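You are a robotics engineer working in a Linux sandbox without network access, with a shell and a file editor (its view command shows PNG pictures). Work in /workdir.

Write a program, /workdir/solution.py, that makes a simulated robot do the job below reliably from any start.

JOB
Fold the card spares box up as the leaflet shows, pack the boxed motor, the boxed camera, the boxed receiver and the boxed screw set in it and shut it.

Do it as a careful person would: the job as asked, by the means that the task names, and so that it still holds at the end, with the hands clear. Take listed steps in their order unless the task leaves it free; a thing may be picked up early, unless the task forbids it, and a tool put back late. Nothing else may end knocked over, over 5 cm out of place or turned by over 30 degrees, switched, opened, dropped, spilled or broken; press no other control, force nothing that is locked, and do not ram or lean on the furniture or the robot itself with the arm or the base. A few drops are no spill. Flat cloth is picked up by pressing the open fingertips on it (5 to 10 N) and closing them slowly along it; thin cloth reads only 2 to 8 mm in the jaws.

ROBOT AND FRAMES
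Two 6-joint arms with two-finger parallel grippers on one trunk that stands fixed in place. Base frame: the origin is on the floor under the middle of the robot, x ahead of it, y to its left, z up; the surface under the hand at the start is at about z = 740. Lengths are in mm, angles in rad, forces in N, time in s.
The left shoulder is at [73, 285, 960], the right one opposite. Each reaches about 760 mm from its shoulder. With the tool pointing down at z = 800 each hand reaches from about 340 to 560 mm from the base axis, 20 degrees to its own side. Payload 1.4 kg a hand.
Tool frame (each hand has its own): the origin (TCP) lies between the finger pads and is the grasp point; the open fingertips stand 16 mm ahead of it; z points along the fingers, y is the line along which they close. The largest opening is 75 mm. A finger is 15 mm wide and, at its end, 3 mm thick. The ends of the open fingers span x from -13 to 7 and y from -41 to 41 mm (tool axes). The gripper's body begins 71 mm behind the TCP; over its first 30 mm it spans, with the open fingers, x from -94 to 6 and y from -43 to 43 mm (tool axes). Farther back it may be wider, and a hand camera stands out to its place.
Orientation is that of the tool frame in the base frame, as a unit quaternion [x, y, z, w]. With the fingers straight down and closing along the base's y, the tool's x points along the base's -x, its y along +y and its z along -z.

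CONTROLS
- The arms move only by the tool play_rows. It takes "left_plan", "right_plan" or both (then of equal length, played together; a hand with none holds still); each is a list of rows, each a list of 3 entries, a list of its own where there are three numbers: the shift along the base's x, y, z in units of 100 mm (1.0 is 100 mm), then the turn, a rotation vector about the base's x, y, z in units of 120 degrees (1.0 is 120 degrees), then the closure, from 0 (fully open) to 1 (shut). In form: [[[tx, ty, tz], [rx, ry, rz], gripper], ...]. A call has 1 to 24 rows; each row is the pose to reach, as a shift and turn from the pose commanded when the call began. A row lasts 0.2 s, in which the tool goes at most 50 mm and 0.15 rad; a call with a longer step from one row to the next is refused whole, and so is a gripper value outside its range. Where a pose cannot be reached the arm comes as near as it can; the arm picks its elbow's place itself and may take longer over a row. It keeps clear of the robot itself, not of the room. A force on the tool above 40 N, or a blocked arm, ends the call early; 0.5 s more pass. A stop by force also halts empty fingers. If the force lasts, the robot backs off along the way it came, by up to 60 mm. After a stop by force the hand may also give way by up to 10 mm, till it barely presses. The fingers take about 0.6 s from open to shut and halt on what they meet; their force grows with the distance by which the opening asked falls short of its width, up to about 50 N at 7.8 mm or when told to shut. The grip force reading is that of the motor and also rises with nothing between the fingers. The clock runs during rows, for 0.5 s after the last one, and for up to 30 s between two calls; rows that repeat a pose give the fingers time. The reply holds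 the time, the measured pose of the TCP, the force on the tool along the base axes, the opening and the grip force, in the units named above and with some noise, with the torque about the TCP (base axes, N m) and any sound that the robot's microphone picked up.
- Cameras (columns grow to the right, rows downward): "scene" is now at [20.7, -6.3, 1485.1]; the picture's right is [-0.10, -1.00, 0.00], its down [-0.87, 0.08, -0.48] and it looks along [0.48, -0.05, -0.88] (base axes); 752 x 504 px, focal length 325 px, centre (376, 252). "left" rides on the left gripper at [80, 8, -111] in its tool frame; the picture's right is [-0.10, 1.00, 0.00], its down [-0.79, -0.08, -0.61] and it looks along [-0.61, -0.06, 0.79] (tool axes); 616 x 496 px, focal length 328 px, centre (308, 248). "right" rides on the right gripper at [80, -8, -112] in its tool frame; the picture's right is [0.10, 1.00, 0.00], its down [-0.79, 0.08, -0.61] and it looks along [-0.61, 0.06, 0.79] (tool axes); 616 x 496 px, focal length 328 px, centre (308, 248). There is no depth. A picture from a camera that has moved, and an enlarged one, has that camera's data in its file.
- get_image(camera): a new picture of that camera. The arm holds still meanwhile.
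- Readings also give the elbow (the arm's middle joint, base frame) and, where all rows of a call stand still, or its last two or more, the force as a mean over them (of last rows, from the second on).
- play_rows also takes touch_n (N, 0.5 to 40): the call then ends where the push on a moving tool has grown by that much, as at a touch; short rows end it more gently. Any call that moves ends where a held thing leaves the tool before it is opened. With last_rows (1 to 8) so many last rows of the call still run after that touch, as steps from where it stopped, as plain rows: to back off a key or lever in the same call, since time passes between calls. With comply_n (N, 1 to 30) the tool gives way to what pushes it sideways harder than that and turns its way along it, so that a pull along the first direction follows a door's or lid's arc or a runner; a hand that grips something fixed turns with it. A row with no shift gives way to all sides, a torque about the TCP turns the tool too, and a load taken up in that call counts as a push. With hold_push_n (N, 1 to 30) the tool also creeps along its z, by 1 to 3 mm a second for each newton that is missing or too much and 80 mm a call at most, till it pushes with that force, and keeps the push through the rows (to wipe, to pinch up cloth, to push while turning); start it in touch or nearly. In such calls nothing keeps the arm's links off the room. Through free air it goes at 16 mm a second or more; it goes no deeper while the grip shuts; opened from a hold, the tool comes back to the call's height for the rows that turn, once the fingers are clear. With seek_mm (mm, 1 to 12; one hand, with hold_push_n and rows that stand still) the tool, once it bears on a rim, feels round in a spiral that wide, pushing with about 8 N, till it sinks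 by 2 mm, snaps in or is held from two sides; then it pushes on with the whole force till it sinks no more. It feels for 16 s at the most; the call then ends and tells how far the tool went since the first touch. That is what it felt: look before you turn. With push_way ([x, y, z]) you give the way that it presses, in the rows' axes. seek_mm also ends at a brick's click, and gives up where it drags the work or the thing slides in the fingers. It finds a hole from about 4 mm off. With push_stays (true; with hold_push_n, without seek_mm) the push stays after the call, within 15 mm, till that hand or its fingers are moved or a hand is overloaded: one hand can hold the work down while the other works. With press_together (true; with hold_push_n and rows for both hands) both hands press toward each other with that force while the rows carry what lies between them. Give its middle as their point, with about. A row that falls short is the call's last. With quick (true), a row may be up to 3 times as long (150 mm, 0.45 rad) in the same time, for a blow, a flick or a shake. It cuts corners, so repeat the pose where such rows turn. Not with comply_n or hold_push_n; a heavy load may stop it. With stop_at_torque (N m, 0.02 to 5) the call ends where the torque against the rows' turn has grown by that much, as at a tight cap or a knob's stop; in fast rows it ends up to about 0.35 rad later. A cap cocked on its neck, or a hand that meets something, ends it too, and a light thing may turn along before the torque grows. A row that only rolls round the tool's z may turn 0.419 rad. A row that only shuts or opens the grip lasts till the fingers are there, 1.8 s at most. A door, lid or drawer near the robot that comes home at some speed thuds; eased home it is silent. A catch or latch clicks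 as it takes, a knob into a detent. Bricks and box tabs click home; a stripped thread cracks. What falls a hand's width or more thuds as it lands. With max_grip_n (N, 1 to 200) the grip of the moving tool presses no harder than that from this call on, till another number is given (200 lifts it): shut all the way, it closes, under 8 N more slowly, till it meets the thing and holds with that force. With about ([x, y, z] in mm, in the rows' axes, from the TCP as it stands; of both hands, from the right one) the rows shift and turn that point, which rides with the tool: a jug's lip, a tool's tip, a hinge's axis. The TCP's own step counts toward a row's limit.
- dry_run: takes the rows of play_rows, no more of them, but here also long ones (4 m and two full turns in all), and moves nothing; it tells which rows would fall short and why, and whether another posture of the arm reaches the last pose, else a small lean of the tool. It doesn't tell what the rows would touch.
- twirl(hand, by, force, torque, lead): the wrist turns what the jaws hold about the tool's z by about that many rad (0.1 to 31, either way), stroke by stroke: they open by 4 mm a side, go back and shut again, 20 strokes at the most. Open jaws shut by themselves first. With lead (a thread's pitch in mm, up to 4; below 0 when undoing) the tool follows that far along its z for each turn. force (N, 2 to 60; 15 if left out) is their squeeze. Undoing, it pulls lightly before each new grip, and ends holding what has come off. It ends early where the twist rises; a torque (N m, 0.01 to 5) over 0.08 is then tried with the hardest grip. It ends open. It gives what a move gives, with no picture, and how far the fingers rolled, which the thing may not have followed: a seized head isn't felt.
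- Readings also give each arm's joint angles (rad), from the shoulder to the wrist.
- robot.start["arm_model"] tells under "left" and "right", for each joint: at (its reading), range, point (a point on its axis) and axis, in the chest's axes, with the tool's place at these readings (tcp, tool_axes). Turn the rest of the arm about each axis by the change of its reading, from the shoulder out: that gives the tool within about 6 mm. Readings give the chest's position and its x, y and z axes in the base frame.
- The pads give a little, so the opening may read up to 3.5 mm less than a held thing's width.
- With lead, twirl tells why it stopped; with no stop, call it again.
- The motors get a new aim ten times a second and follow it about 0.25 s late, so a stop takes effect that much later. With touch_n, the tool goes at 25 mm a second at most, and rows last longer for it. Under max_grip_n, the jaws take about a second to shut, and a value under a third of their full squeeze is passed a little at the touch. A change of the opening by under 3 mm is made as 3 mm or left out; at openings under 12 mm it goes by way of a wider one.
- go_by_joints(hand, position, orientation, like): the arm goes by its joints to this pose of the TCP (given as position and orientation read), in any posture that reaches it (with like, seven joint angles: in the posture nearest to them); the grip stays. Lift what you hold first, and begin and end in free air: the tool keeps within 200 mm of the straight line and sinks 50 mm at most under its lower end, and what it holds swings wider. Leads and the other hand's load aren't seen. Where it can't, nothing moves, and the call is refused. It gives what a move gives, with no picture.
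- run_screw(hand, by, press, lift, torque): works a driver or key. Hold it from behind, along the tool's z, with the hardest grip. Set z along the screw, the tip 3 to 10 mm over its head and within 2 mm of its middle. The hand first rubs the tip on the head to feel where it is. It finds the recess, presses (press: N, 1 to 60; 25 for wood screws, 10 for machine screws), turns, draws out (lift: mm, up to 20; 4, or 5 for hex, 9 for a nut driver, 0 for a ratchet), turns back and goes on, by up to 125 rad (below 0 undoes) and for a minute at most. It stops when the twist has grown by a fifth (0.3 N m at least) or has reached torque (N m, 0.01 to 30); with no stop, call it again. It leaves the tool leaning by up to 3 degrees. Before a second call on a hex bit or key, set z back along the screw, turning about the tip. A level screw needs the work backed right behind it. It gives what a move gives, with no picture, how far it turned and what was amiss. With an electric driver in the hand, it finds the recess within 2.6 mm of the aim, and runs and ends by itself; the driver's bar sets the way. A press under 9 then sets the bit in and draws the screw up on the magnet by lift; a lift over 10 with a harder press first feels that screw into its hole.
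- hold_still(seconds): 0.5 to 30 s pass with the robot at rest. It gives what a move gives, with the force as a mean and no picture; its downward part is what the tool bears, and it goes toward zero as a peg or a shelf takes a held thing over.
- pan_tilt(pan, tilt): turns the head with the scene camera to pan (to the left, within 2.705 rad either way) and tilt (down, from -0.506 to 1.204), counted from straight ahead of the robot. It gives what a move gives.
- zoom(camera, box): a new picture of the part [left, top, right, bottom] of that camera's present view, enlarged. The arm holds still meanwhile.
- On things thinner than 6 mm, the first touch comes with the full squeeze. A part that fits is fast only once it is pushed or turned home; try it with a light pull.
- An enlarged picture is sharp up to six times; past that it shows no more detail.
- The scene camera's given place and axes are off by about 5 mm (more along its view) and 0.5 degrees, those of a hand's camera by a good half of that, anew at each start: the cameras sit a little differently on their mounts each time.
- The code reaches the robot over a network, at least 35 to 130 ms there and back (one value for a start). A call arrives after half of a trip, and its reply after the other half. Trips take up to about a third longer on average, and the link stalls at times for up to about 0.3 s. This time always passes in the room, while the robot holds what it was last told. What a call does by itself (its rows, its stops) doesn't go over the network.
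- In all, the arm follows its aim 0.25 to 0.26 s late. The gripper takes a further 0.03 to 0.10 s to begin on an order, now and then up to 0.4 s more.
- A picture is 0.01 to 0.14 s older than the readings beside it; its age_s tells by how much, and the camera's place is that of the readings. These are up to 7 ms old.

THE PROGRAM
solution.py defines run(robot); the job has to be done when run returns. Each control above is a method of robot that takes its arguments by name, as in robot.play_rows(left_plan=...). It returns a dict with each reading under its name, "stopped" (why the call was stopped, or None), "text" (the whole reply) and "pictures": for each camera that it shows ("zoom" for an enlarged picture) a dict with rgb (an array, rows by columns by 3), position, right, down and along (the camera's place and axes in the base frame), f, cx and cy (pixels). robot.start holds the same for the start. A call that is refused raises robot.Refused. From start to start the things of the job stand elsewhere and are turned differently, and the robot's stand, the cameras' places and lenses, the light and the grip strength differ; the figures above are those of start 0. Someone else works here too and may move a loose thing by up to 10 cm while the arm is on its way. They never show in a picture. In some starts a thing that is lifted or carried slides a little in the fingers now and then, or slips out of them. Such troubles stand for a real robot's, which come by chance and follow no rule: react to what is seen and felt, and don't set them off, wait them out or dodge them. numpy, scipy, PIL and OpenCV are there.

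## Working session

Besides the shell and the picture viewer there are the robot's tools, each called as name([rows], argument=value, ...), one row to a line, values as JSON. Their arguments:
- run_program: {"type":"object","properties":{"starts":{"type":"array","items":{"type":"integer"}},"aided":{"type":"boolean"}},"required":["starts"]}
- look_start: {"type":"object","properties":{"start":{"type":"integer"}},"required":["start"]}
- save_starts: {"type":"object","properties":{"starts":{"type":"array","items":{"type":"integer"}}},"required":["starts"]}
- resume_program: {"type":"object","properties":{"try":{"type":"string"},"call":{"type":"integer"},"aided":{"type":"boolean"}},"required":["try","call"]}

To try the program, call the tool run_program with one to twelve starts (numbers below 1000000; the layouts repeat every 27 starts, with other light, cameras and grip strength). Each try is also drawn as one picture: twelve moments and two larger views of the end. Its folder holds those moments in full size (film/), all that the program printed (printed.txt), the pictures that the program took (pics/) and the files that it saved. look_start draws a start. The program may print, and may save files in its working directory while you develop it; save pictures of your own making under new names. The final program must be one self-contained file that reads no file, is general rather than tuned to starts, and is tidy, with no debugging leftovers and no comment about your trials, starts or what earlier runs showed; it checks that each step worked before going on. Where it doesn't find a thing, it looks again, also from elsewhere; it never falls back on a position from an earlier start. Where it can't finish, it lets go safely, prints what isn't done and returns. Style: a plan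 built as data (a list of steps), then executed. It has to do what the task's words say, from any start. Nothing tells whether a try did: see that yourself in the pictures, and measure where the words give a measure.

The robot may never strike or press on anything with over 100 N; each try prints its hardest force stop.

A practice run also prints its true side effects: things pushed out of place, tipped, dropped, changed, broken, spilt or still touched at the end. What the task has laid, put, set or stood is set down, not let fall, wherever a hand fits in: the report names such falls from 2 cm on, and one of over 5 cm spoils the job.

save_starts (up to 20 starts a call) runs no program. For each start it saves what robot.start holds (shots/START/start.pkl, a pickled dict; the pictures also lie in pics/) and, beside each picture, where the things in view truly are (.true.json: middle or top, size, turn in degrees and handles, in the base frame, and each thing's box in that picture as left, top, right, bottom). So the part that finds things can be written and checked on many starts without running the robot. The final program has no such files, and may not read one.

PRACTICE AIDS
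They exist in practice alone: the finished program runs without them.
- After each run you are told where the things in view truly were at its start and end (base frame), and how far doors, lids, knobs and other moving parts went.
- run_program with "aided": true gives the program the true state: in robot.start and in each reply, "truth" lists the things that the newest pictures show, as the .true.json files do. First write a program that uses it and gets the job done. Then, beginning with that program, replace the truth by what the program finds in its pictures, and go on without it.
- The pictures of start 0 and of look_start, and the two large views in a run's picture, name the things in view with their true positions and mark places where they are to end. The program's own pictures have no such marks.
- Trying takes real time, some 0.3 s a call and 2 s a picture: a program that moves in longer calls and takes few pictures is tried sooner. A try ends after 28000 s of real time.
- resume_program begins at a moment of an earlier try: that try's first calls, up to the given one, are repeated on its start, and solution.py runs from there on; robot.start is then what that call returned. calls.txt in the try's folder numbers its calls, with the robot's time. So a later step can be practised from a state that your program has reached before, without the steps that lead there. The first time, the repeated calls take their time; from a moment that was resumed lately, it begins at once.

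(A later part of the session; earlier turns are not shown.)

```bash
cd /workdir; ls; wc -l src/* dev/*
```

```text
dev
pics
runs
shots
solution.py
src
start0
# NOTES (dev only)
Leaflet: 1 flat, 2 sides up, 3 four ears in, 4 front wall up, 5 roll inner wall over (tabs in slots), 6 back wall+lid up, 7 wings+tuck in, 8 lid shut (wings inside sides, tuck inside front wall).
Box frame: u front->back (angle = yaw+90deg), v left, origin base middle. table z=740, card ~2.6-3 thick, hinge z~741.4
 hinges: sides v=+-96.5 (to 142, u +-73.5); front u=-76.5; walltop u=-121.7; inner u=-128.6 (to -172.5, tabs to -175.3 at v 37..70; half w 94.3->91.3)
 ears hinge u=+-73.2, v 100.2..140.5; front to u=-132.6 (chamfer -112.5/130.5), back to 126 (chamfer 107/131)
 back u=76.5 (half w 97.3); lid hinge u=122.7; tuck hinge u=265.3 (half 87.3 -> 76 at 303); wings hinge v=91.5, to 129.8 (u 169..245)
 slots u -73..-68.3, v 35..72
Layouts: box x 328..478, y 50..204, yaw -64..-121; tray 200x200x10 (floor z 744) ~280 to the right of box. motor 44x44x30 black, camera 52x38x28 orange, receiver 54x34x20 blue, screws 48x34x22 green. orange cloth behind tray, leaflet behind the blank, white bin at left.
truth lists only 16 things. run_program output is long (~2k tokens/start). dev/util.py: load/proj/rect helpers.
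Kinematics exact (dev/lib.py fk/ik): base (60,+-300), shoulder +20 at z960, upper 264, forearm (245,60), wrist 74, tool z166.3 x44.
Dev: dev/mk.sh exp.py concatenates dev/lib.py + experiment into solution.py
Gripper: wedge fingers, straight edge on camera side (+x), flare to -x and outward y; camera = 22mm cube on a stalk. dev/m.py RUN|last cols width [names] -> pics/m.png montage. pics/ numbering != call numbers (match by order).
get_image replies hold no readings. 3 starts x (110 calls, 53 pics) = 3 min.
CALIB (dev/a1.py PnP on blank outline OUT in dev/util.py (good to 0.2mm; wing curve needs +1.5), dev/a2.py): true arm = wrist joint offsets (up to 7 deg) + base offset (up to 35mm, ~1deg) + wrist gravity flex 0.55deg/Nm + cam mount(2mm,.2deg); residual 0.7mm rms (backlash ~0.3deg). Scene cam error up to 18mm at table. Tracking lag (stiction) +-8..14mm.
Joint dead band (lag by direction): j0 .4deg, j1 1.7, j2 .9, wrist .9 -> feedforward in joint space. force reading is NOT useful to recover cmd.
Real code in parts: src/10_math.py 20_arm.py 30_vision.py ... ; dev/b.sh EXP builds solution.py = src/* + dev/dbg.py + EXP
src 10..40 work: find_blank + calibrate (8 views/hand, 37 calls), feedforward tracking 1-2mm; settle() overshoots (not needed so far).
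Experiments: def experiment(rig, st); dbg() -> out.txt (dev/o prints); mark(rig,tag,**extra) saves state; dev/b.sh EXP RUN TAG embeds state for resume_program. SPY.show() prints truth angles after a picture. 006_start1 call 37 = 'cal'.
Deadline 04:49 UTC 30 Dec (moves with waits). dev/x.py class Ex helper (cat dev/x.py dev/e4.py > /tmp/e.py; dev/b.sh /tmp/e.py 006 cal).
PHYSICS: flap lifted by friction with UPRIGHT finger (tilt 0 or -10), pressed 10mm beyond edge (~4N); tilt>=8deg outward rides over. Tip on card reads w=3.6, on table 0.7. Hold-down cmd w=-12 gives 8N. Wrist is soft (~0.5N/mm). White tub at left: left forearm hits it at 65deg outward tilt.
    59 src/10_math.py
   243 src/20_arm.py
    75 src/25_box.py
   158 src/30_vision.py
    94 src/40_calib.py
   348 src/50_fold.py
    53 dev/a1.py
    26 dev/a2.py
    27 dev/a3.py
    16 dev/a4.py
    15 dev/a5.py
    10 dev/a6.py
    12 dev/b.sh
   174 dev/cal.pkl
    55 dev/dbg.py
    14 dev/e1.py
    33 dev/e2.py
    15 dev/e3.py
     3 dev/e4.py
     3 dev/go
    20 dev/kin.py
   117 dev/lib.py
    21 dev/m.py
     2 dev/mk.sh
     2 dev/o
     8 dev/off.py
    65 dev/smoke.py
    42 dev/util.py
    23 dev/x.py
  1733 total
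```

```bash
cd /workdir; cat src/10_math.py src/20_arm.py src/25_box.py
```

```text
import cv2
import numpy as np
from scipy.ndimage import map_coordinates
from scipy.optimize import least_squares
from scipy.spatial.transform import Rotation

# ---------------------------------------------------------------- geometry

X, Y, Z = np.eye(3)
rad, deg = np.radians, np.degrees
TABLE = 740.0


class Failed(Exception):
    """A step could not be done."""


def vec(*values):
    return np.array(values, float)


def norm(v):
    return float(np.linalg.norm(v))


def unit(v):
    return np.asarray(v, float) / max(norm(v), 1e-9)


def expm(v):
    return cv2.Rodrigues(np.asarray(v, float))[0]


def logm(R):
    return Rotation.from_matrix(R).as_rotvec()


def rx(a):
    return expm(X * a)


def ry(a):
    return expm(Y * a)


def rz(a):
    return expm(Z * a)


def frame(z, x):
    """Tool orientation with the fingers along z and the camera side toward x."""
    z = unit(z)
    x = unit(np.asarray(x, float) - z * np.dot(x, z))
    return np.column_stack([x, np.cross(z, x), z])


DOWN = frame(-Z, -X)


# ---------------------------------------------------------------- arms

HANDS = ("left", "right")
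SIDE = {"left": 1.0, "right": -1.0}
OTHER = {"left": "right", "right": "left"}
JOINT_LOW = vec(-2.583, -1.536, 0.42, -1.536, 0.035, -2.059)
JOINT_HIGH = vec(3.019, 2.059, 3.054, 1.536, 3.107, 2.059)
TOOL_AT_ZERO = np.array([[0.0, 0, 1], [0, 1, 0], [-1, 0, 0]])
WRIST_TO_TCP = vec(44, 0, 166.3)
TCP_TO_TIP = vec(0, 0, 16)
FULL_OPENING = 75.0
JOINT_GIVE = 1e-3 / vec(80, 80, 80, 12, 12, 10)
WRIST_FLEX = vec(0, 0, 0, 0.11, 0.11, 0)
NO_PUSH = np.zeros(3)


def chain(hand, q):
    """TCP position and orientation, and each joint's point and axis."""
    s = -SIDE[hand]
    base = vec(60, 300 * SIDE[hand], 960)
    R0 = rz(s * q[0])
    R1 = R0 @ ry(q[1])
    R2 = R1 @ ry(q[2] - np.pi / 2)
    R3 = R2 @ ry(q[3])
    R4 = R3 @ rz(-s * (q[4] - np.pi / 2))
    R = R4 @ rx(s * q[5]) @ TOOL_AT_ZERO
    shoulder = base + 20 * R0[:, 0]
    elbow = shoulder + 264 * R1[:, 2]
    forearm = elbow + R2 @ vec(245, 0, 60)
    wrist = forearm + 74 * R3[:, 0]
    points = np.array([base, shoulder, elbow, forearm, wrist, wrist])
    axes = np.array([s * Z, R0[:, 1], R0[:, 1], R0[:, 1], -s * R3[:, 2], s * R4[:, 0]])
    return wrist + R @ WRIST_TO_TCP, R, points, axes


def inverse(hand, p, R):
    """Joint angles for a TCP pose; beyond reach the elbow comes out straight."""
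    s = -SIDE[hand]
    w = p - R @ WRIST_TO_TCP - vec(60, 300 * SIDE[hand], 960)
    yaw = np.arctan2(w[1], w[0])
    M = rz(-yaw) @ R @ TOOL_AT_ZERO.T
    pitch, swing = np.arctan2(-M[2, 0], M[0, 0]), np.arcsin(np.clip(M[1, 0], -1, 1))
    M = rz(-swing) @ ry(-pitch) @ M
    out, up = np.hypot(w[0], w[1]) - 20 - 74 * np.cos(pitch), w[2] + 74 * np.sin(pitch)
    a, b, d = 264.0, np.hypot(245, 60), np.hypot(out, up)
    q1 = np.arctan2(out, up) - np.arccos(np.clip((a * a + d * d - b * b) / (2 * a * d), -1, 1))
    q2 = np.pi - np.arccos(np.clip((a * a + b * b - d * d) / (2 * a * b), -1, 1)) + np.arctan2(60, 245)
    return vec(s * yaw, q1, q2, pitch - q1 - q2 + np.pi / 2, np.pi / 2 - s * swing,
               s * np.arctan2(M[2, 1], M[1, 1]))


def slack(q):
    """How far the nearest joint is from its end, in rad."""
    return float(np.minimum(q - JOINT_LOW, JOINT_HIGH - q).min())


class Arm:
    """One arm: where its fingertips truly are, and how its joints trail their aim.

    error holds joint offsets (6), base turn (3) and shift (3), camera turn (3)
    and shift (3), and the wrist's droop under its own weight.
    """

    ERROR_MEAN = np.r_[np.zeros(18), rad(0.55)]
    ERROR_SPREAD = np.r_[rad([0.2, 0.5, 0.6, 5, 3, 3]), rad([0.7, 0.7, 1.0]), 25, 15, 6,
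                         rad([0.3] * 3), 2.5, 2.5, 3, rad(0.15)]

    def __init__(self, hand, start):
        self.hand = hand
        self.base = vec(60, 300 * SIDE[hand], 900)
        self.error = self.ERROR_MEAN.copy()
        self.read(start)
        p, R = chain(hand, self.q)[:2]
        self.aim = (p, R)
        self.goal, self.strained, self.push = self.q.copy(), self.q.copy(), NO_PUSH
        self.opening = float(start[hand + "_width"])
        self.way, self.astray = np.zeros(6), False
        self.band = rad([0.35, 1.6, 0.85, 0.9, 0.9, 0.9])
        self.bias = np.zeros(6)
        lens = Camera.of(start["pictures"][hand])
        self.mount = (R.T @ (lens.p - p), R.T @ lens.R)

    def read(self, reply):
        q = np.delete(np.array(reply[self.hand + "_joint angles"], float), 2)
        p, _, points, axes = chain(self.hand, q)
        jacobian = np.cross(axes, p - points).T
        miss = np.array(reply[self.hand + "_position"]) - p
        self.q = q + jacobian.T @ np.linalg.solve(jacobian @ jacobian.T + 1e4 * np.eye(3), miss)
        self.width, self.grip = float(reply[self.hand + "_width"]), float(reply[self.hand + "_finger_force"])
        self.force = np.array(reply[self.hand + "_force"], float)

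    def offsets(self, q, error):
        _, R, points, axes = chain(self.hand, q)
        hand_mass = points[4] + 59 * R[:, 2]
        link_mass = (points[3] + points[4]) / 2
        droop = np.zeros(6)
        droop[3] = np.cross(hand_mass - points[3] + 0.45 * (link_mass - points[3]), -Z) @ axes[3]
        droop[4] = np.cross(hand_mass - points[4], -Z) @ axes[4]
        return error[:6] + error[18] * 0.00981 * droop

    def pose(self, q=None, error=None):
        """True pose of the point midway between the fingertips."""
        q = self.q + WRIST_FLEX * (self.q - self.strained) if q is None else q
        error = self.error if error is None else error
        p, R = chain(self.hand, q + self.offsets(q, error))[:2]
        lean = expm(error[6:9])
        return self.base + lean @ (p + R @ TCP_TO_TIP - self.base) + error[9:12], lean @ R

    def joints(self, tip, R):
        """Joint readings at which the fingertips truly have this pose."""
        lean = expm(self.error[6:9]).T
        p = self.base + lean @ (tip - R @ TCP_TO_TIP - self.error[9:12] - self.base)
        q = inverse(self.hand, p, lean @ R)
        return q - self.offsets(q, self.error)

    def lens(self, q=None, error=None):
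        """True pose of the hand camera."""
        error = self.error if error is None else error
        tip, R = self.pose(q, error)
        return tip + R @ (self.mount[0] + error[15:18] - TCP_TO_TIP), R @ expm(error[12:15]) @ self.mount[1]

    def lead(self, q, push):
        """The aim that draws the joints to q against their friction, the fingertips pushing with that force."""
        self.goal, self.push = q, push
        p, R, points, axes = chain(self.hand, q)
        q = q + JOINT_GIVE * (1 + WRIST_FLEX) * (np.cross(axes, p + R @ TCP_TO_TIP - points) @ push)
        self.way = np.clip(self.way + (q - self.strained) / rad(0.12), -1, 1)
        self.strained = q
        aim = np.clip(q + self.way * self.band + self.bias, JOINT_LOW - 0.05 * np.eye(6)[2] + 0.02, JOINT_HIGH - 0.02)
        return chain(self.hand, aim)[:2]

    def halt(self):
        """A call has ended early, so the aim is known only roughly."""
        self.aim, self.way, self.push = chain(self.hand, self.q)[:2], np.zeros(6), NO_PUSH
        self.goal = self.strained = self.q.copy()
        self.astray = True

    def learn(self):
        """After a move through free air, adapt to what each joint fell short by."""
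        if self.astray:
            (p, R), (wanted_p, wanted_R) = chain(self.hand, self.q)[:2], chain(self.hand, self.goal)[:2]
            self.aim = (self.aim[0] + p - wanted_p, R @ wanted_R.T @ self.aim[1])
            self.goal, self.strained, self.astray = self.q.copy(), self.q.copy(), False
            return
        short = np.clip(self.goal - self.q, -rad(1), rad(1)) * (np.abs(self.way) > 0.99)
        self.band = np.clip(self.band + 0.2 * short * self.way, rad(0.1), rad(2.5))
        self.bias += 0.15 * short


class Rig:
    """Both arms and the cameras, in true coordinates."""

    def __init__(self, robot):
        self.robot = robot
        self.arm = {hand: Arm(hand, robot.start) for hand in HANDS}
        self.scene = Camera.of(robot.start["pictures"]["scene"])
        self.heard = []

    def note(self, reply):
        for arm in self.arm.values():
            arm.read(reply)
        return reply

    def send(self, rows, **options):
        """Play rows of (joint angles, opening, push) for one or both hands; False if stopped."""
        aims = {hand: [(*self.arm[hand].lead(q, push), opening, push) for q, opening, push in rows[hand]]
                for hand in rows}
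        last = {hand: (*self.arm[hand].aim, self.arm[hand].opening, NO_PUSH) for hand in rows}
        aims = subdivide(last, aims, 49.0, 0.148)
        for first in range(0, len(next(iter(aims.values()))), 24):
            plans = {}
            for hand in rows:
                arm, part = self.arm[hand], aims[hand][first:first + 24]
                plans[hand + "_plan"] = [
                    [((p - arm.aim[0]) / 100).tolist(), (logm(R @ arm.aim[1].T) / rad(120)).tolist(),
                     float(np.clip(1 - opening / FULL_OPENING, 0, 1))] for p, R, opening, _ in part]
                arm.aim, arm.opening = part[-1][:2], part[-1][2]
            reply = self.note(self.robot.play_rows(**plans, **options))
            if reply["stopped"] or "out of reach" in reply["text"]:
                for hand in HANDS if reply["stopped"] else rows:
                    self.arm[hand].halt()
                return False
        return True

    def goal(self, hand):
        arm = self.arm[hand]
        return (*arm.pose(arm.goal), arm.opening, arm.push)

    def move(self, paths, speed=150.0, rest=0, **options):
        """Lead the fingertips through (point, orientation, opening, push); None keeps the value before."""
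        dense = subdivide({hand: self.goal(hand) for hand in paths}, paths, speed * 0.2, min(0.11, speed / 500))
        rows = {hand: [(self.arm[hand].joints(p, R), *more) for p, R, *more in dense[hand]] for hand in paths}
        return self.send({hand: r + r[-1:] * rest for hand, r in rows.items()}, **options)

    def travel(self, goals, speed=200.0):
        """Go straight to poses in free air, turning each wrist the way its joints allow."""
        paths = {}
        for hand, (p, R, opening, *_) in goals.items():
            arm = self.arm[hand]
            p0, q0, q1 = self.goal(hand)[0], arm.goal, arm.joints(p, R)
            paths[hand] = [(p0 + t * (p - p0), arm.pose(q0 + t * (q1 - q0))[1], opening)
                           for t in (0.2, 0.4, 0.6, 0.8, 0.94, 0.985, 1)]
        done = self.move(paths, speed)
        if done:
            for hand in goals:
                self.arm[hand].learn()
        return done

    def look(self, hand):
        """A picture of a hand camera, with that camera's true pose."""
        picture = self.robot.get_image(camera=hand)["pictures"][hand]
        return Camera.of(picture).placed(*self.arm[hand].lens())

    def overview(self, points):
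        """An enlarged picture of the scene camera that holds these points."""
        height, width = self.scene.rgb.shape[:2]
        pixels = self.scene.project(np.asarray(points, float))
        size = vec(width, height)
        half = size * min(0.5, max(np.max(np.ptp(pixels, axis=0) / size) / 2, 1 / 12))
        middle = np.clip((pixels.min(0) + pixels.max(0)) / 2, half, size - half)
        box = [int(round(v)) for v in np.r_[middle - half, middle + half]]
        picture = self.robot.zoom(camera="scene", box=box)["pictures"]["zoom"]
        return Camera.of(picture).placed(self.scene.p, self.scene.R)


def subdivide(start, paths, shift, turn):
    """Fill in equally long lists of poses so that no step exceeds shift and turn."""
    dense = {hand: [] for hand in paths}
    for poses in zip(*paths.values()):
        end = {hand: tuple(old if new is None else new for new, old in zip((*pose, NO_PUSH), start[hand]))
               for hand, pose in zip(paths, poses)}
        steps = {hand: (end[hand][0] - start[hand][0], logm(end[hand][1] @ start[hand][1].T),
                        end[hand][3] - start[hand][3]) for hand in paths}
        count = max(1, *(int(np.ceil(max(norm(d) / shift, norm(w) / turn, norm(f) / shift)))
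                         for d, w, f in steps.values()))
        for hand, (d, w, f) in steps.items():
            p, R, opening, push = start[hand]
            dense[hand] += [(p + t * d, expm(t * w) @ R, opening + t * (end[hand][2] - opening), push + t * f)
                            for t in np.arange(1, count + 1) / count]
        start = end
    return dense




# ---------------------------------------------------------------- the box
# Box coordinates: u from the front wall toward the lid, v to the left, w up from the table.

CARD = 3.0
HINGE_LEVEL = 1.5


def both_halves(half):
    return half + [(u, -v) for u, v in half[::-1]]


# Panel: (panel that it hangs on, middle of its crease, way out from the crease, outline when flat).
PANELS = {
    "base": (None, (0, 0), (1, 0), both_halves([(76.5, 96.5), (-76.5, 96.5)])),
    "front wall": ("base", (-76.5, 0), (-1, 0), both_halves([(-76.5, 98.3), (-121.7, 98.3)])),
    "wall top": ("front wall", (-121.7, 0), (-1, 0), both_halves([(-121.7, 94.4), (-128.6, 94.4)])),
    "inner wall": ("wall top", (-128.6, 0), (-1, 0), both_halves(
        [(-128.6, 94.1), (-172.4, 91.4), (-172.4, 71), (-175.4, 69.5), (-175.4, 37.5), (-172.4, 36)])),
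    "back wall": ("base", (76.5, 0), (1, 0), both_halves([(122.7, 97.2), (76.5, 97.2)])),
    "lid": ("back wall", (122.7, 0), (1, 0), both_halves([(265.3, 93.2), (122.7, 93.2)])),
    "tuck": ("lid", (265.3, 0), (1, 0), both_halves([(303, 76.3), (265.3, 87.6)])),
}
for _hand, _s in SIDE.items():
    for _name, _parent, (_u, _v), (_du, _dv), _outline in [
        ("side", "base", (0, 96.5), (0, 1), [(73.3, 96.5), (73.3, 142.1), (-73.3, 142.1), (-73.3, 96.5)]),
        ("front ear", _hand + " side", (-73.3, 120), (-1, 0),
         [(-73.3, 100.2), (-73.3, 140.3), (-112.5, 140.3), (-132.7, 130.3), (-132.7, 100.2)]),
        ("back ear", _hand + " side", (73.3, 120), (1, 0),
         [(126.2, 100.2), (126.2, 130.3), (106.5, 140.3), (73.3, 140.3), (73.3, 100.2)]),
        ("wing", "lid", (207, 91.5), (0, 1), [(260, 91.5), (245, 129.8), (169.3, 129.8), (152, 120.8), (139, 111),
                                             (130, 100), (127.5, 91.5)]),
    ]:
        PANELS[_hand + " " + _name] = (_parent, (_u, _s * _v), (_du, _s * _dv),
                                      [(u, _s * v) for u, v in _outline][::int(_s)])


class Box:
    """Where the box lies, and by how many degrees each crease is folded."""

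    def __init__(self, middle, heading, folds=None):
        self.middle, self.heading = np.array(middle, float), heading
        self.folds = dict(folds or dict.fromkeys(PANELS, 0.0))
        self.R = rz(heading)

    def folded(self, panel, angle):
        return Box(self.middle, self.heading, {**self.folds, panel: angle})

    def moved(self, middle, heading):
        return Box(middle, heading, self.folds)

    def placing(self, panel):
        """Turn and shift that take a panel's flat coordinates to where it is."""
        parent, crease, out, _ = PANELS[panel]
        if parent is None:
            return self.R, vec(*self.middle, TABLE)
        R, p = self.placing(parent)
        turn, pivot = expm(np.cross(vec(*out, 0), Z) * rad(self.folds[panel])), vec(*crease, HINGE_LEVEL)
        return R @ turn, p + R @ (pivot - turn @ pivot)

    def at(self, u, v, w, panel="base"):
        R, p = self.placing(panel)
        return p + R @ vec(u, v, w)

    def crease(self, panel):
        """A panel's own frame: its crease's middle, the way out, the crease's axis, and its inner face's normal."""
        R, p = self.placing(panel)
        out = vec(*PANELS[panel][2], 0)
        return p + R @ vec(*PANELS[panel][1], HINGE_LEVEL), R @ out, R @ np.cross(out, Z), R[:, 2]

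    def pinch(self, panel, along, radius, skew, side):
        """Pose of fingers that hold a panel by its faces; skew leans the hand along the crease."""
        middle, out, axis, _ = self.crease(panel)
        return middle + along * axis + radius * out, frame(-np.cos(rad(skew)) * out - np.sin(rad(skew)) * axis, side * axis)
```

```bash
cd /workdir; cat src/50_fold.py
```

```text
# ---------------------------------------------------------------- basic moves

SAFE_HEIGHT = TABLE + 120
FINGER_EDGE = 6.0


def contact(point, R, offset, opening, push=NO_PUSH):
    """The pose that brings the spot at offset (tool axes, from between the fingertips) to point."""
    return point - R @ np.array(offset, float), R, opening, np.array(push, float)


def lifted(pose, height):
    return pose[0] + height * Z, pose[1], pose[2]


def drawn_back(pose, distance):
    return pose[0] - distance * pose[1][:, 2], pose[1], pose[2]


def pushing(pose, push):
    return pose[0], pose[1], pose[2], np.array(push, float)


def standing(arm, point, side=None, lean=0.0, camera=None):
    """Fingers down, the hand leaning by lean degrees toward side, and toward its shoulder as far as the reach asks.

    The camera faces the shoulder, or as nearly the given way as the wrist allows.
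    """
    home = (arm.base - point) * vec(1, 1, 0)
    slope = np.tan(rad(lean)) * unit(home if side is None else side)
    slope = slope + unit(home) * max(0.0, np.tan(rad(np.clip((norm(home) - 400) / 5.5, 0, 45))) - slope @ unit(home))
    turn = 0.0 if camera is None else np.arctan2(np.cross(home, camera)[2], home @ camera)
    return frame(-Z - slope, rz(np.clip(turn, -rad(98), rad(98))) @ home)


def approach(rig, goals, height=SAFE_HEIGHT):
    """Go up, across, and down to poses in free air."""
    rig.move({hand: [lifted(rig.goal(hand), max(0.0, height - rig.goal(hand)[0][2]))] for hand in goals}, 120)
    rig.travel({hand: lifted(pose, max(0.0, height - pose[0][2])) for hand, pose in goals.items()})
    rig.travel(goals)


def press_down(rig, poses, force):
    approach(rig, {hand: lifted(pose, 20) for hand, pose in poses.items()})
    rig.move({hand: [pose] + [pushing(pose, -share * force * Z) for share in np.linspace(0.15, 1, 7)]
              for hand, pose in poses.items()}, 30)


def let_up(rig, hands, height=30.0):
    poses = {hand: rig.goal(hand) for hand in hands}
    rig.move({hand: [pose[:3], lifted(pose, height)] for hand, pose in poses.items()}, 50)


def hold_pose(box, hand, u, v, lean=22.0, turn=0.0):
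    """Both open fingertips on the card, one behind the other, the hand leaning to its own side."""
    s = SIDE[hand]
    R = box.R @ rz(s * rad(turn)) @ rx(-s * rad(lean)) @ frame(-Z, s * Y)
    return contact(box.at(u, v, CARD), R, (FINGER_EDGE, 0, 0), FULL_OPENING)


def turned_about(pose, pivot, turn):
    return pivot + expm(turn) @ (pose[0] - pivot), expm(turn) @ pose[1], *pose[2:]


# ---------------------------------------------------------------- folding

def slide_blank(work, middle, heading):
    rig, box = work.rig, work.box

    def poses(t):
        there = box.moved(box.middle + t * (middle - box.middle), box.heading + t * (heading - box.heading))
        points = {hand: there.at(40, 112 * SIDE[hand], CARD) for hand in HANDS}
        return {hand: contact(p, standing(rig.arm[hand], p, lean=12), (FINGER_EDGE, 0, 0), 3.0) for hand, p in points.items()}

    press_down(rig, poses(0), 8)
    rig.move({hand: [pushing(poses(t)[hand], 3.5 * unit(poses(t + 0.01)[hand][0] - poses(t)[hand][0]) - 8 * Z)
                     for t in np.linspace(0, 1, 8)] for hand in HANDS}, 50)
    let_up(rig, HANDS)
    park(rig)
    work.box = box.moved(middle, heading)


def prise_sides(work):
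    """Get the left fingers under the left side, then bend both sides far enough that they stay off the table."""
    rig, box = work.rig, work.box
    first, second = (FINGER_EDGE, -39, 0), (FINGER_EDGE, 39, 0)

    def fingers(point, offset, lean, yaw=0, roll=0, push=(0, 0, 0)):
        R = box.R @ rz(rad(yaw)) @ ry(rad(roll)) @ rx(-rad(lean)) @ frame(-Z, -Y)
        return contact(box.at(*point), R, offset, FULL_OPENING, box.R @ vec(*push))

    press_down(rig, {"right": hold_pose(box, "right", 35, -115, 25)}, 24)
    approach(rig, {"left": fingers((60, 150, 15), first, -10, -8)})
    push = (0, -6, 0)
    rig.move({"left": [
        fingers((60, 149, 0), first, -10, -8),
        fingers((60, 149, 0), first, -10, -8, 0, (0, 0, -2)),
        fingers((60, 142, 0), first, -10, -8, 0, (0, -2, -2)),
        fingers((60, 142, 0), first, -10, -8, 0, (0, -6, -2)),
        fingers((60, 142, 21), first, -10, -8, 0, push),
        fingers((60, 142, 21), first, -10, -8, -12, push),
        fingers((60, 142, 21), first, -10, 0, -12, push),
        fingers((-18, 142, 5), second, -10, 5, -12, push),
        fingers((-18, 141, 22), (FINGER_EDGE, 39, -17), 0, 5, 0, (0, -4, 0)),
        fingers((-18, 141, 22), (FINGER_EDGE, 39, -17), 35, 0, 0, (0, -3, 0))]}, 20)

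    def arc(angle, force):
        a = rad(angle)
        point = (60, -96.5 + 238.6 * np.cos(a), 238.6 * np.sin(a))
        return fingers(point, (FINGER_EDGE, -39, -min(30, 2 * angle + 8)), np.interp(angle, (30, 68), (35, 15)),
                       -0.25 * (angle - 6), 0, (0, -force * np.sin(a) - 0.5, force * np.cos(a)))

    rig.move({"left": [arc(a, min(1.4, a / 15)) for a in (6, 12, 20, 30, 40, 50, 60, 68)]}, 80, rest=2)
    rig.move({"left": [arc(a, max(0, a - 35) / 25) for a in (60, 50, 42, 30, 18)]}, 80)
    rig.move({"left": [drawn_back(rig.goal("left"), 60)]})

    def raised(tilt, slope, radius, opening):
        a, b = rad(tilt), rad(slope)
        tip = box.at(20, -96.5 + 193 * np.cos(a) + radius * np.cos(b), HINGE_LEVEL + 193 * np.sin(a) + radius * np.sin(b))
        return tip, box.folded("left side", slope).pinch("left side", 0, 0, -28, -1)[1], opening

    rig.travel({"left": raised(15, 32, 75, 60.0)})
    rig.move({"left": [raised(15, 32, 20, 60.0)]}, 60)
    rig.move({"left": [raised(15, 32, 20, 0.0)]}, rest=4)
    let_up(rig, ["right"], 60)
    park(rig, ["right"])
    rig.move({"left": [raised(tilt, slope, 20, 0.0) for tilt, slope in ((15, 38), (8, 45), (0, 55))]}, 60)
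    work.see("laid", False)


def swing(work, hand, panel, grip, angles, down=3.0):
    """Turn a pinched panel about its crease through these angles."""
    steps = np.concatenate([np.linspace(a, b, 2 + int(abs(b - a) / 10)) for a, b in zip(angles, angles[1:])])
    work.rig.move({hand: [(*work.box.folded(panel, a).pinch(panel, *grip), 0.0, -down * Z) for a in steps]}, 60, rest=2)


def take_hold(work, hand, panel, grip, angle, opening=30.0):
    rig = work.rig
    pose = (*work.box.folded(panel, angle).pinch(panel, *grip), opening)
    approach(rig, {hand: drawn_back(pose, 45)})
    rig.move({hand: [pose]}, 50)
    rig.move({hand: [(*pose[:2], 0.0)]}, rest=4)


def scoop(work, hand, panel, grip, width, slope=40.0):
    """Pinch a panel that stands only a little off the table: the lower finger goes under, then the upper one shuts."""
    rig, box = work.rig, work.box
    along, _, skew, side = grip
    edge = box.pinch(panel, along, width, skew, side)[0] - 2.5 * Z
    _, out, _, normal = box.folded(panel, slope).crease(panel)
    R = box.folded(panel, slope).pinch(panel, *grip)[1]
    depth = min(width - grip[1], (edge[2] - TABLE - 3) / out[2])
    lower, away = edge - depth * out, unit(out * vec(1, 1, 0))

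    def jaws(back, opening):
        return lower + back * away + opening / 2 * normal, R, opening

    approach(rig, {hand: jaws(depth + 14, 34.0)})
    rig.move({hand: [jaws(0, 34.0), jaws(0, 11.0)]}, 25, rest=3)
    grip = (along, width - depth, skew, side)
    rig.move({hand: [(*box.folded(panel, slope).pinch(panel, *grip), 0.0)]}, 20, rest=3)
    return grip


def let_go(work, hand, opening=30.0):
    rig = work.rig
    pose = (*rig.goal(hand)[:2], opening)
    rig.move({hand: [rig.goal(hand)[:3], pose]}, rest=2)
    rig.move({hand: [drawn_back(pose, 50)]}, 80)


def crease_hard(work, hand, panel, grip, start, end=147):
    """Card springs back by nearly half, so bend it far over, twice."""
    for angles in ((start, end), (end, 100, end)):
        swing(work, hand, panel, grip, angles)
        work.rig.robot.hold_still(seconds=10)
    swing(work, hand, panel, grip, (end, 85), 1.0)
    let_go(work, hand, 36.0)
    work.box = work.box.folded(panel, 83)


def leading_spot(R, normal, depth, opening=0.0):
    """The spot of the fingers, up to depth from their tips, that meets a face first which they push along normal."""
    corners = np.array([(x, y * (opening / 2 + 3 + 0.12 * z), -z) for z in (0, depth) for x in (6, -6 - 0.93 * z)
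                        for y in (-1, 1)], float)
    lead = corners @ R.T @ normal
    weight = np.exp((lead - lead.max()) / 2.5)
    spot = weight @ corners / weight.sum()
    return spot + R.T @ normal * (lead.max() - spot @ R.T @ normal)


def fold_ear(work, hand, end):
    rig, box, s = work.rig, work.box, SIDE[hand]
    panel, ahead = "%s %s ear" % (hand, end), 1.0 if end == "back" else -1.0
    spot = box.at(-35 * ahead, -50 * s, CARD)
    holder = standing(rig.arm[OTHER[hand]], spot, box.R @ (-s * Y), 20)
    press_down(rig, {OTHER[hand]: contact(spot, holder, (0, 0, 0), 0.0)}, 18)
    facing = 1.0 if panel == "left front ear" else -1.0

    def pose(angle, force, gap=0.0):
        middle, out, axis, normal = box.folded(panel, angle).crease(panel)
        camera = facing * box.folded(panel, min(angle, 100)).crease(panel)[1]
        side = -box.folded(panel, min(angle, 120)).crease(panel)[3] * vec(1, 1, 0) if facing > 0 else box.R @ vec(0.15, s, 0)
        R = standing(rig.arm[hand], middle + 40 * out, side, 25, camera)
        height = np.interp(angle, (0, 50, 100), (9, 14, 28))
        spot = leading_spot(R, normal, 45 - height)
        tip = middle + np.interp(angle, (60, 110), (44, 38)) * out - (CARD / 2 + gap) * normal - R @ spot
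        return tip + axis * (TABLE + height - tip[2]) / axis[2], R, 0.0, force * normal

    start = min(box.folds[panel], 60)
    approach(rig, {hand: pose(start, 0, 10)[:3]})
    rig.move({hand: [pose(a, 0.8 + a / 150) for a in np.linspace(start, 50, 5)]}, 40)
    rig.move({hand: [pose(a, 0.8 + a / 150) for a in np.linspace(50, 145, 9)]}, 60, rest=3)
    work.see(panel, False)
    rig.move({hand: [pose(a, f, gap) for a, f, gap in ((120, 1.5, 0), (95, 0.5, 0), (70, 0, 6))]}, 80)
    let_up(rig, HANDS, 60)
    work.box = work.box.folded(panel, 72)


def rolled(box, front, top, inner):
    return box.folded("front wall", front).folded("wall top", top).folded("inner wall", inner)


def raise_front(work):
    """Tip the box by its right side, put a finger under the front flap, and push the flap up and over."""
    rig, box = work.rig, work.box
    grip, angle = (15, 26, 10, 1), box.folds["right side"]

    def pin(folds, spot, depth, lean, push):
        R = box.R @ rx(-rad(lean)) @ frame(-Z, -Y)
        point = rolled(box, *folds).at(*spot, 0, "inner wall")
        edge = (FINGER_EDGE * np.cos(rad(min(sum(folds), 90))), (3 + 0.12 * depth) * min(1, sum(folds) / 45), -depth)
        return contact(point, R, edge * vec(1, np.sign(R[:, 1] @ box.R[:, 0]), 1), 0.0, box.R @ vec(*push))

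    take_hold(work, "right", "right side", grip, angle)
    held = rig.goal("right")
    rig.move({"right": [turned_about(held, box.at(270, 0, 0), box.R[:, 1] * rad(8))]}, 40)
    under = pin((11, 4, 4), (-155, 92.5), 14, 38, (0, 0, 0))
    approach(rig, {"left": (under[0] + box.R @ vec(0, 35, 8), *under[1:])})
    rig.move({"left": [under]}, 40)
    work.see("under", False)
    rig.move({"right": [turned_about(held, box.at(270, 0, 0), box.R[:, 1] * rad(1))]}, 30)
    let_go(work, "right")
    work.see("rests", False)
    hold = hold_pose(box, "right", 10, -25, 27, 10)
    approach(rig, {"right": lifted(hold, 30)})
    rig.move({"right": [lifted(hold, 12)] + [pushing(hold, -20 * share * Z) for share in np.linspace(0, 1, 8)],
              "left": [under] + [pushing(under, box.R @ vec(0, -4, 2) * share) for share in np.linspace(0.3, 1, 8)]}, 30)
    work.see("held", False)
    rig.move({"left": [pin((20, 8, 8), (-155, 92.5), 18, 38, (1.5, -4, 5)),
                       pin((35, 10, 10), (-158, 92.5), 24, 38, (3.5, -3, 4))]}, 40)
    work.see("35", False)
    rig.move({"left": [pin((50, 10, 10), (-162, 92.5), 26, 38, (5, -1.5, 2.5)),
                       pin((70, 10, 10), (-162, 72), 0, 35, (5.5, 0, 0))]}, 40)
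    work.see("70", False)
    rig.move({"left": [pin((88, 15, 15), (-162, 70), 0, 30, (8, 0, -3)),
                       pin((90, 30, 30), (-162, 70), 0, 25, (7, 0, -9))]}, 40, rest=3)
    work.see("over", False)
    rig.move({"left": [pin((75, 35, 35), (-162, 70), 0, 25, (3, 0, -5)), pin((45, 20, 20), (-162, 70), 0, 25, (0, 0, 0)),
                       pin((30, 20, 20), (-175, 80), 0, 25, (0, 0, 0))]}, 60)
    let_up(rig, HANDS, 60)
    work.box = rolled(box, 45, 20, 20)


def straighten_sides(work):
    """Push both sides upright from outside."""
    rig, box = work.rig, work.box

    def finger(hand, angle, force):
        s, panel = SIDE[hand], hand + " side"
        point = box.folded(panel, angle).at(-10, 130 * s, 0, panel)
        R = standing(rig.arm[hand], point, box.R @ (s * Y), 30)
        normal = box.folded(panel, angle).crease(panel)[3]
        return contact(point, R, leading_spot(R, normal, 10), 0.0, force * normal)

    approach(rig, {hand: finger(hand, 55, 0)[:3] for hand in HANDS})
    rig.move({hand: [finger(hand, 80, 1), finger(hand, 95, 3)] for hand in HANDS}, 25, rest=12)
    work.see("upright", False)
    rig.move({hand: [finger(hand, 62, 0)] for hand in HANDS}, 30)
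    let_up(rig, HANDS, 60)
    work.box = box.folded("left side", 85).folded("right side", 85)


def bend_front(work):
    """Push the flap upright and on over the ears, so that the wall top's creases give."""
    rig, box = work.rig, work.box

    def finger(folds, push, gap=0.0):
        R = box.R @ ry(-rad(3)) @ rx(-rad(12)) @ frame(-Z, -Y)
        far = np.sign(R[:, 1] @ box.R[:, 0])
        if sum(folds) < 85:
            point, spot = rolled(box, *folds).at(-172.4, 25, 0, "inner wall"), (0, far * (5.5 + gap), -22)
        else:
            point, spot = rolled(box, *folds).at(-151, 25, -gap, "inner wall"), (0, far * 3, 0)
        return contact(point, R, spot, 0.0, box.R @ vec(push[0], 0, push[1]))

    start = (box.folds["front wall"], box.folds["wall top"], box.folds["inner wall"])
    press_down(rig, {"right": hold_pose(box, "right", 45, -50, 30, 5)}, 20)
    approach(rig, {"left": finger(start, (0, 0), 10)[:3]})
    rig.move({"left": [finger(start, (0, 0)), finger((70, 2, 2), (2, -0.5)), finger((88, 4, 3), (5, -2)),
                       finger((90, 12, 8), (11, -5))]}, 40, rest=2)
    work.see("110", False)
    rig.move({"left": [finger((90, 25, 10), (13, -9)), finger((90, 50, 12), (8, -14))]}, 30, rest=2)
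    work.see("150", False)
    rig.move({"left": [finger((90, 75, 14), (1, -16)), finger((90, 90, 20), (-3, -17))]}, 30, rest=4)
    work.see("200", False)
    rig.move({"left": [finger((88, 75, 12), (0, -8)), finger((75, 55, 8), (1, -2)), finger((45, 40, 5), (0, 0), 5)]}, 50)
    rig.move({"left": [lifted(rig.goal("left"), 40)]})
    work.box = rolled(box, 48, 45, 8)
    work.see("free")
    work.mark("bent")


def roll_front(work):
    """Push the inner wall over with one finger, then squeeze it against the front wall till the tabs click."""
    rig, box = work.rig, work.box

    def finger(folds, radius, opening, lean, push, gap=0.0):
        R = box.R @ ry(-rad(lean)) @ rx(-rad(5)) @ frame(-Z, -Y)
        far = np.sign(R[:, 1] @ box.R[:, 0])
        spot = (0, far * (opening / 2 + np.interp(sum(folds), (170, 190), (3, 0))), 0)
        point = rolled(box, *folds).at(-128.6 - radius, 15, -gap, "inner wall")
        return contact(point, R, spot, opening, box.R @ vec(push[0], 0, push[1]))

    front, top, inner = (box.folds[panel] for panel in ("front wall", "wall top", "inner wall"))
    approach(rig, {"left": finger((front, top, inner), 29, 0, 0, (0, 0), 10)[:3]})
    rig.move({"left": [finger((front, top, inner), 29, 0, 0, (0, 0)), finger((65, top + 10, inner + 3), 29, 0, 0, (2, -2.5)),
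                       finger((88, 50, 10), 29, 20, 6, (2, -6))]}, 30, rest=2)
    work.see("150", False)
    rig.move({"left": [finger((90, 80, 15), 28, 46, 14, (0, -8))]}, 30, rest=2)
    work.see("185", False)
    rig.move({"left": [finger((90, 88, 45), 27, 36, 18, (0, -6))]}, 30, rest=2)
    work.see("225", False)
    rig.move({"left": [finger((90, 90, 68), 29, 23, 11, (0, -9))]}, 20, rest=2)
    work.see("250", False)
    rig.move({"left": [finger((90, 90, 80), 31, 16, 5, (0, -14))]}, 20, rest=2)
    work.see("260", False)
    rig.move({"left": [finger((90, 90, 90), 34, 9, 0, (0, -20))]}, 20, rest=3)
    work.see("270", False)
    rig.move({"left": [finger((90, 90, 90), 34, 9, -8, (0, -20))[:2] + (3.0, -20 * Z)]}, 20, rest=3)
    work.see("squeezed", False)
    work.mark("squeezed")
    let_go(work, "left", 60)
    park(rig, ["left"])
    let_up(rig, ["right"], 60)
    work.box = rolled(box, 90, 90, 90)
```

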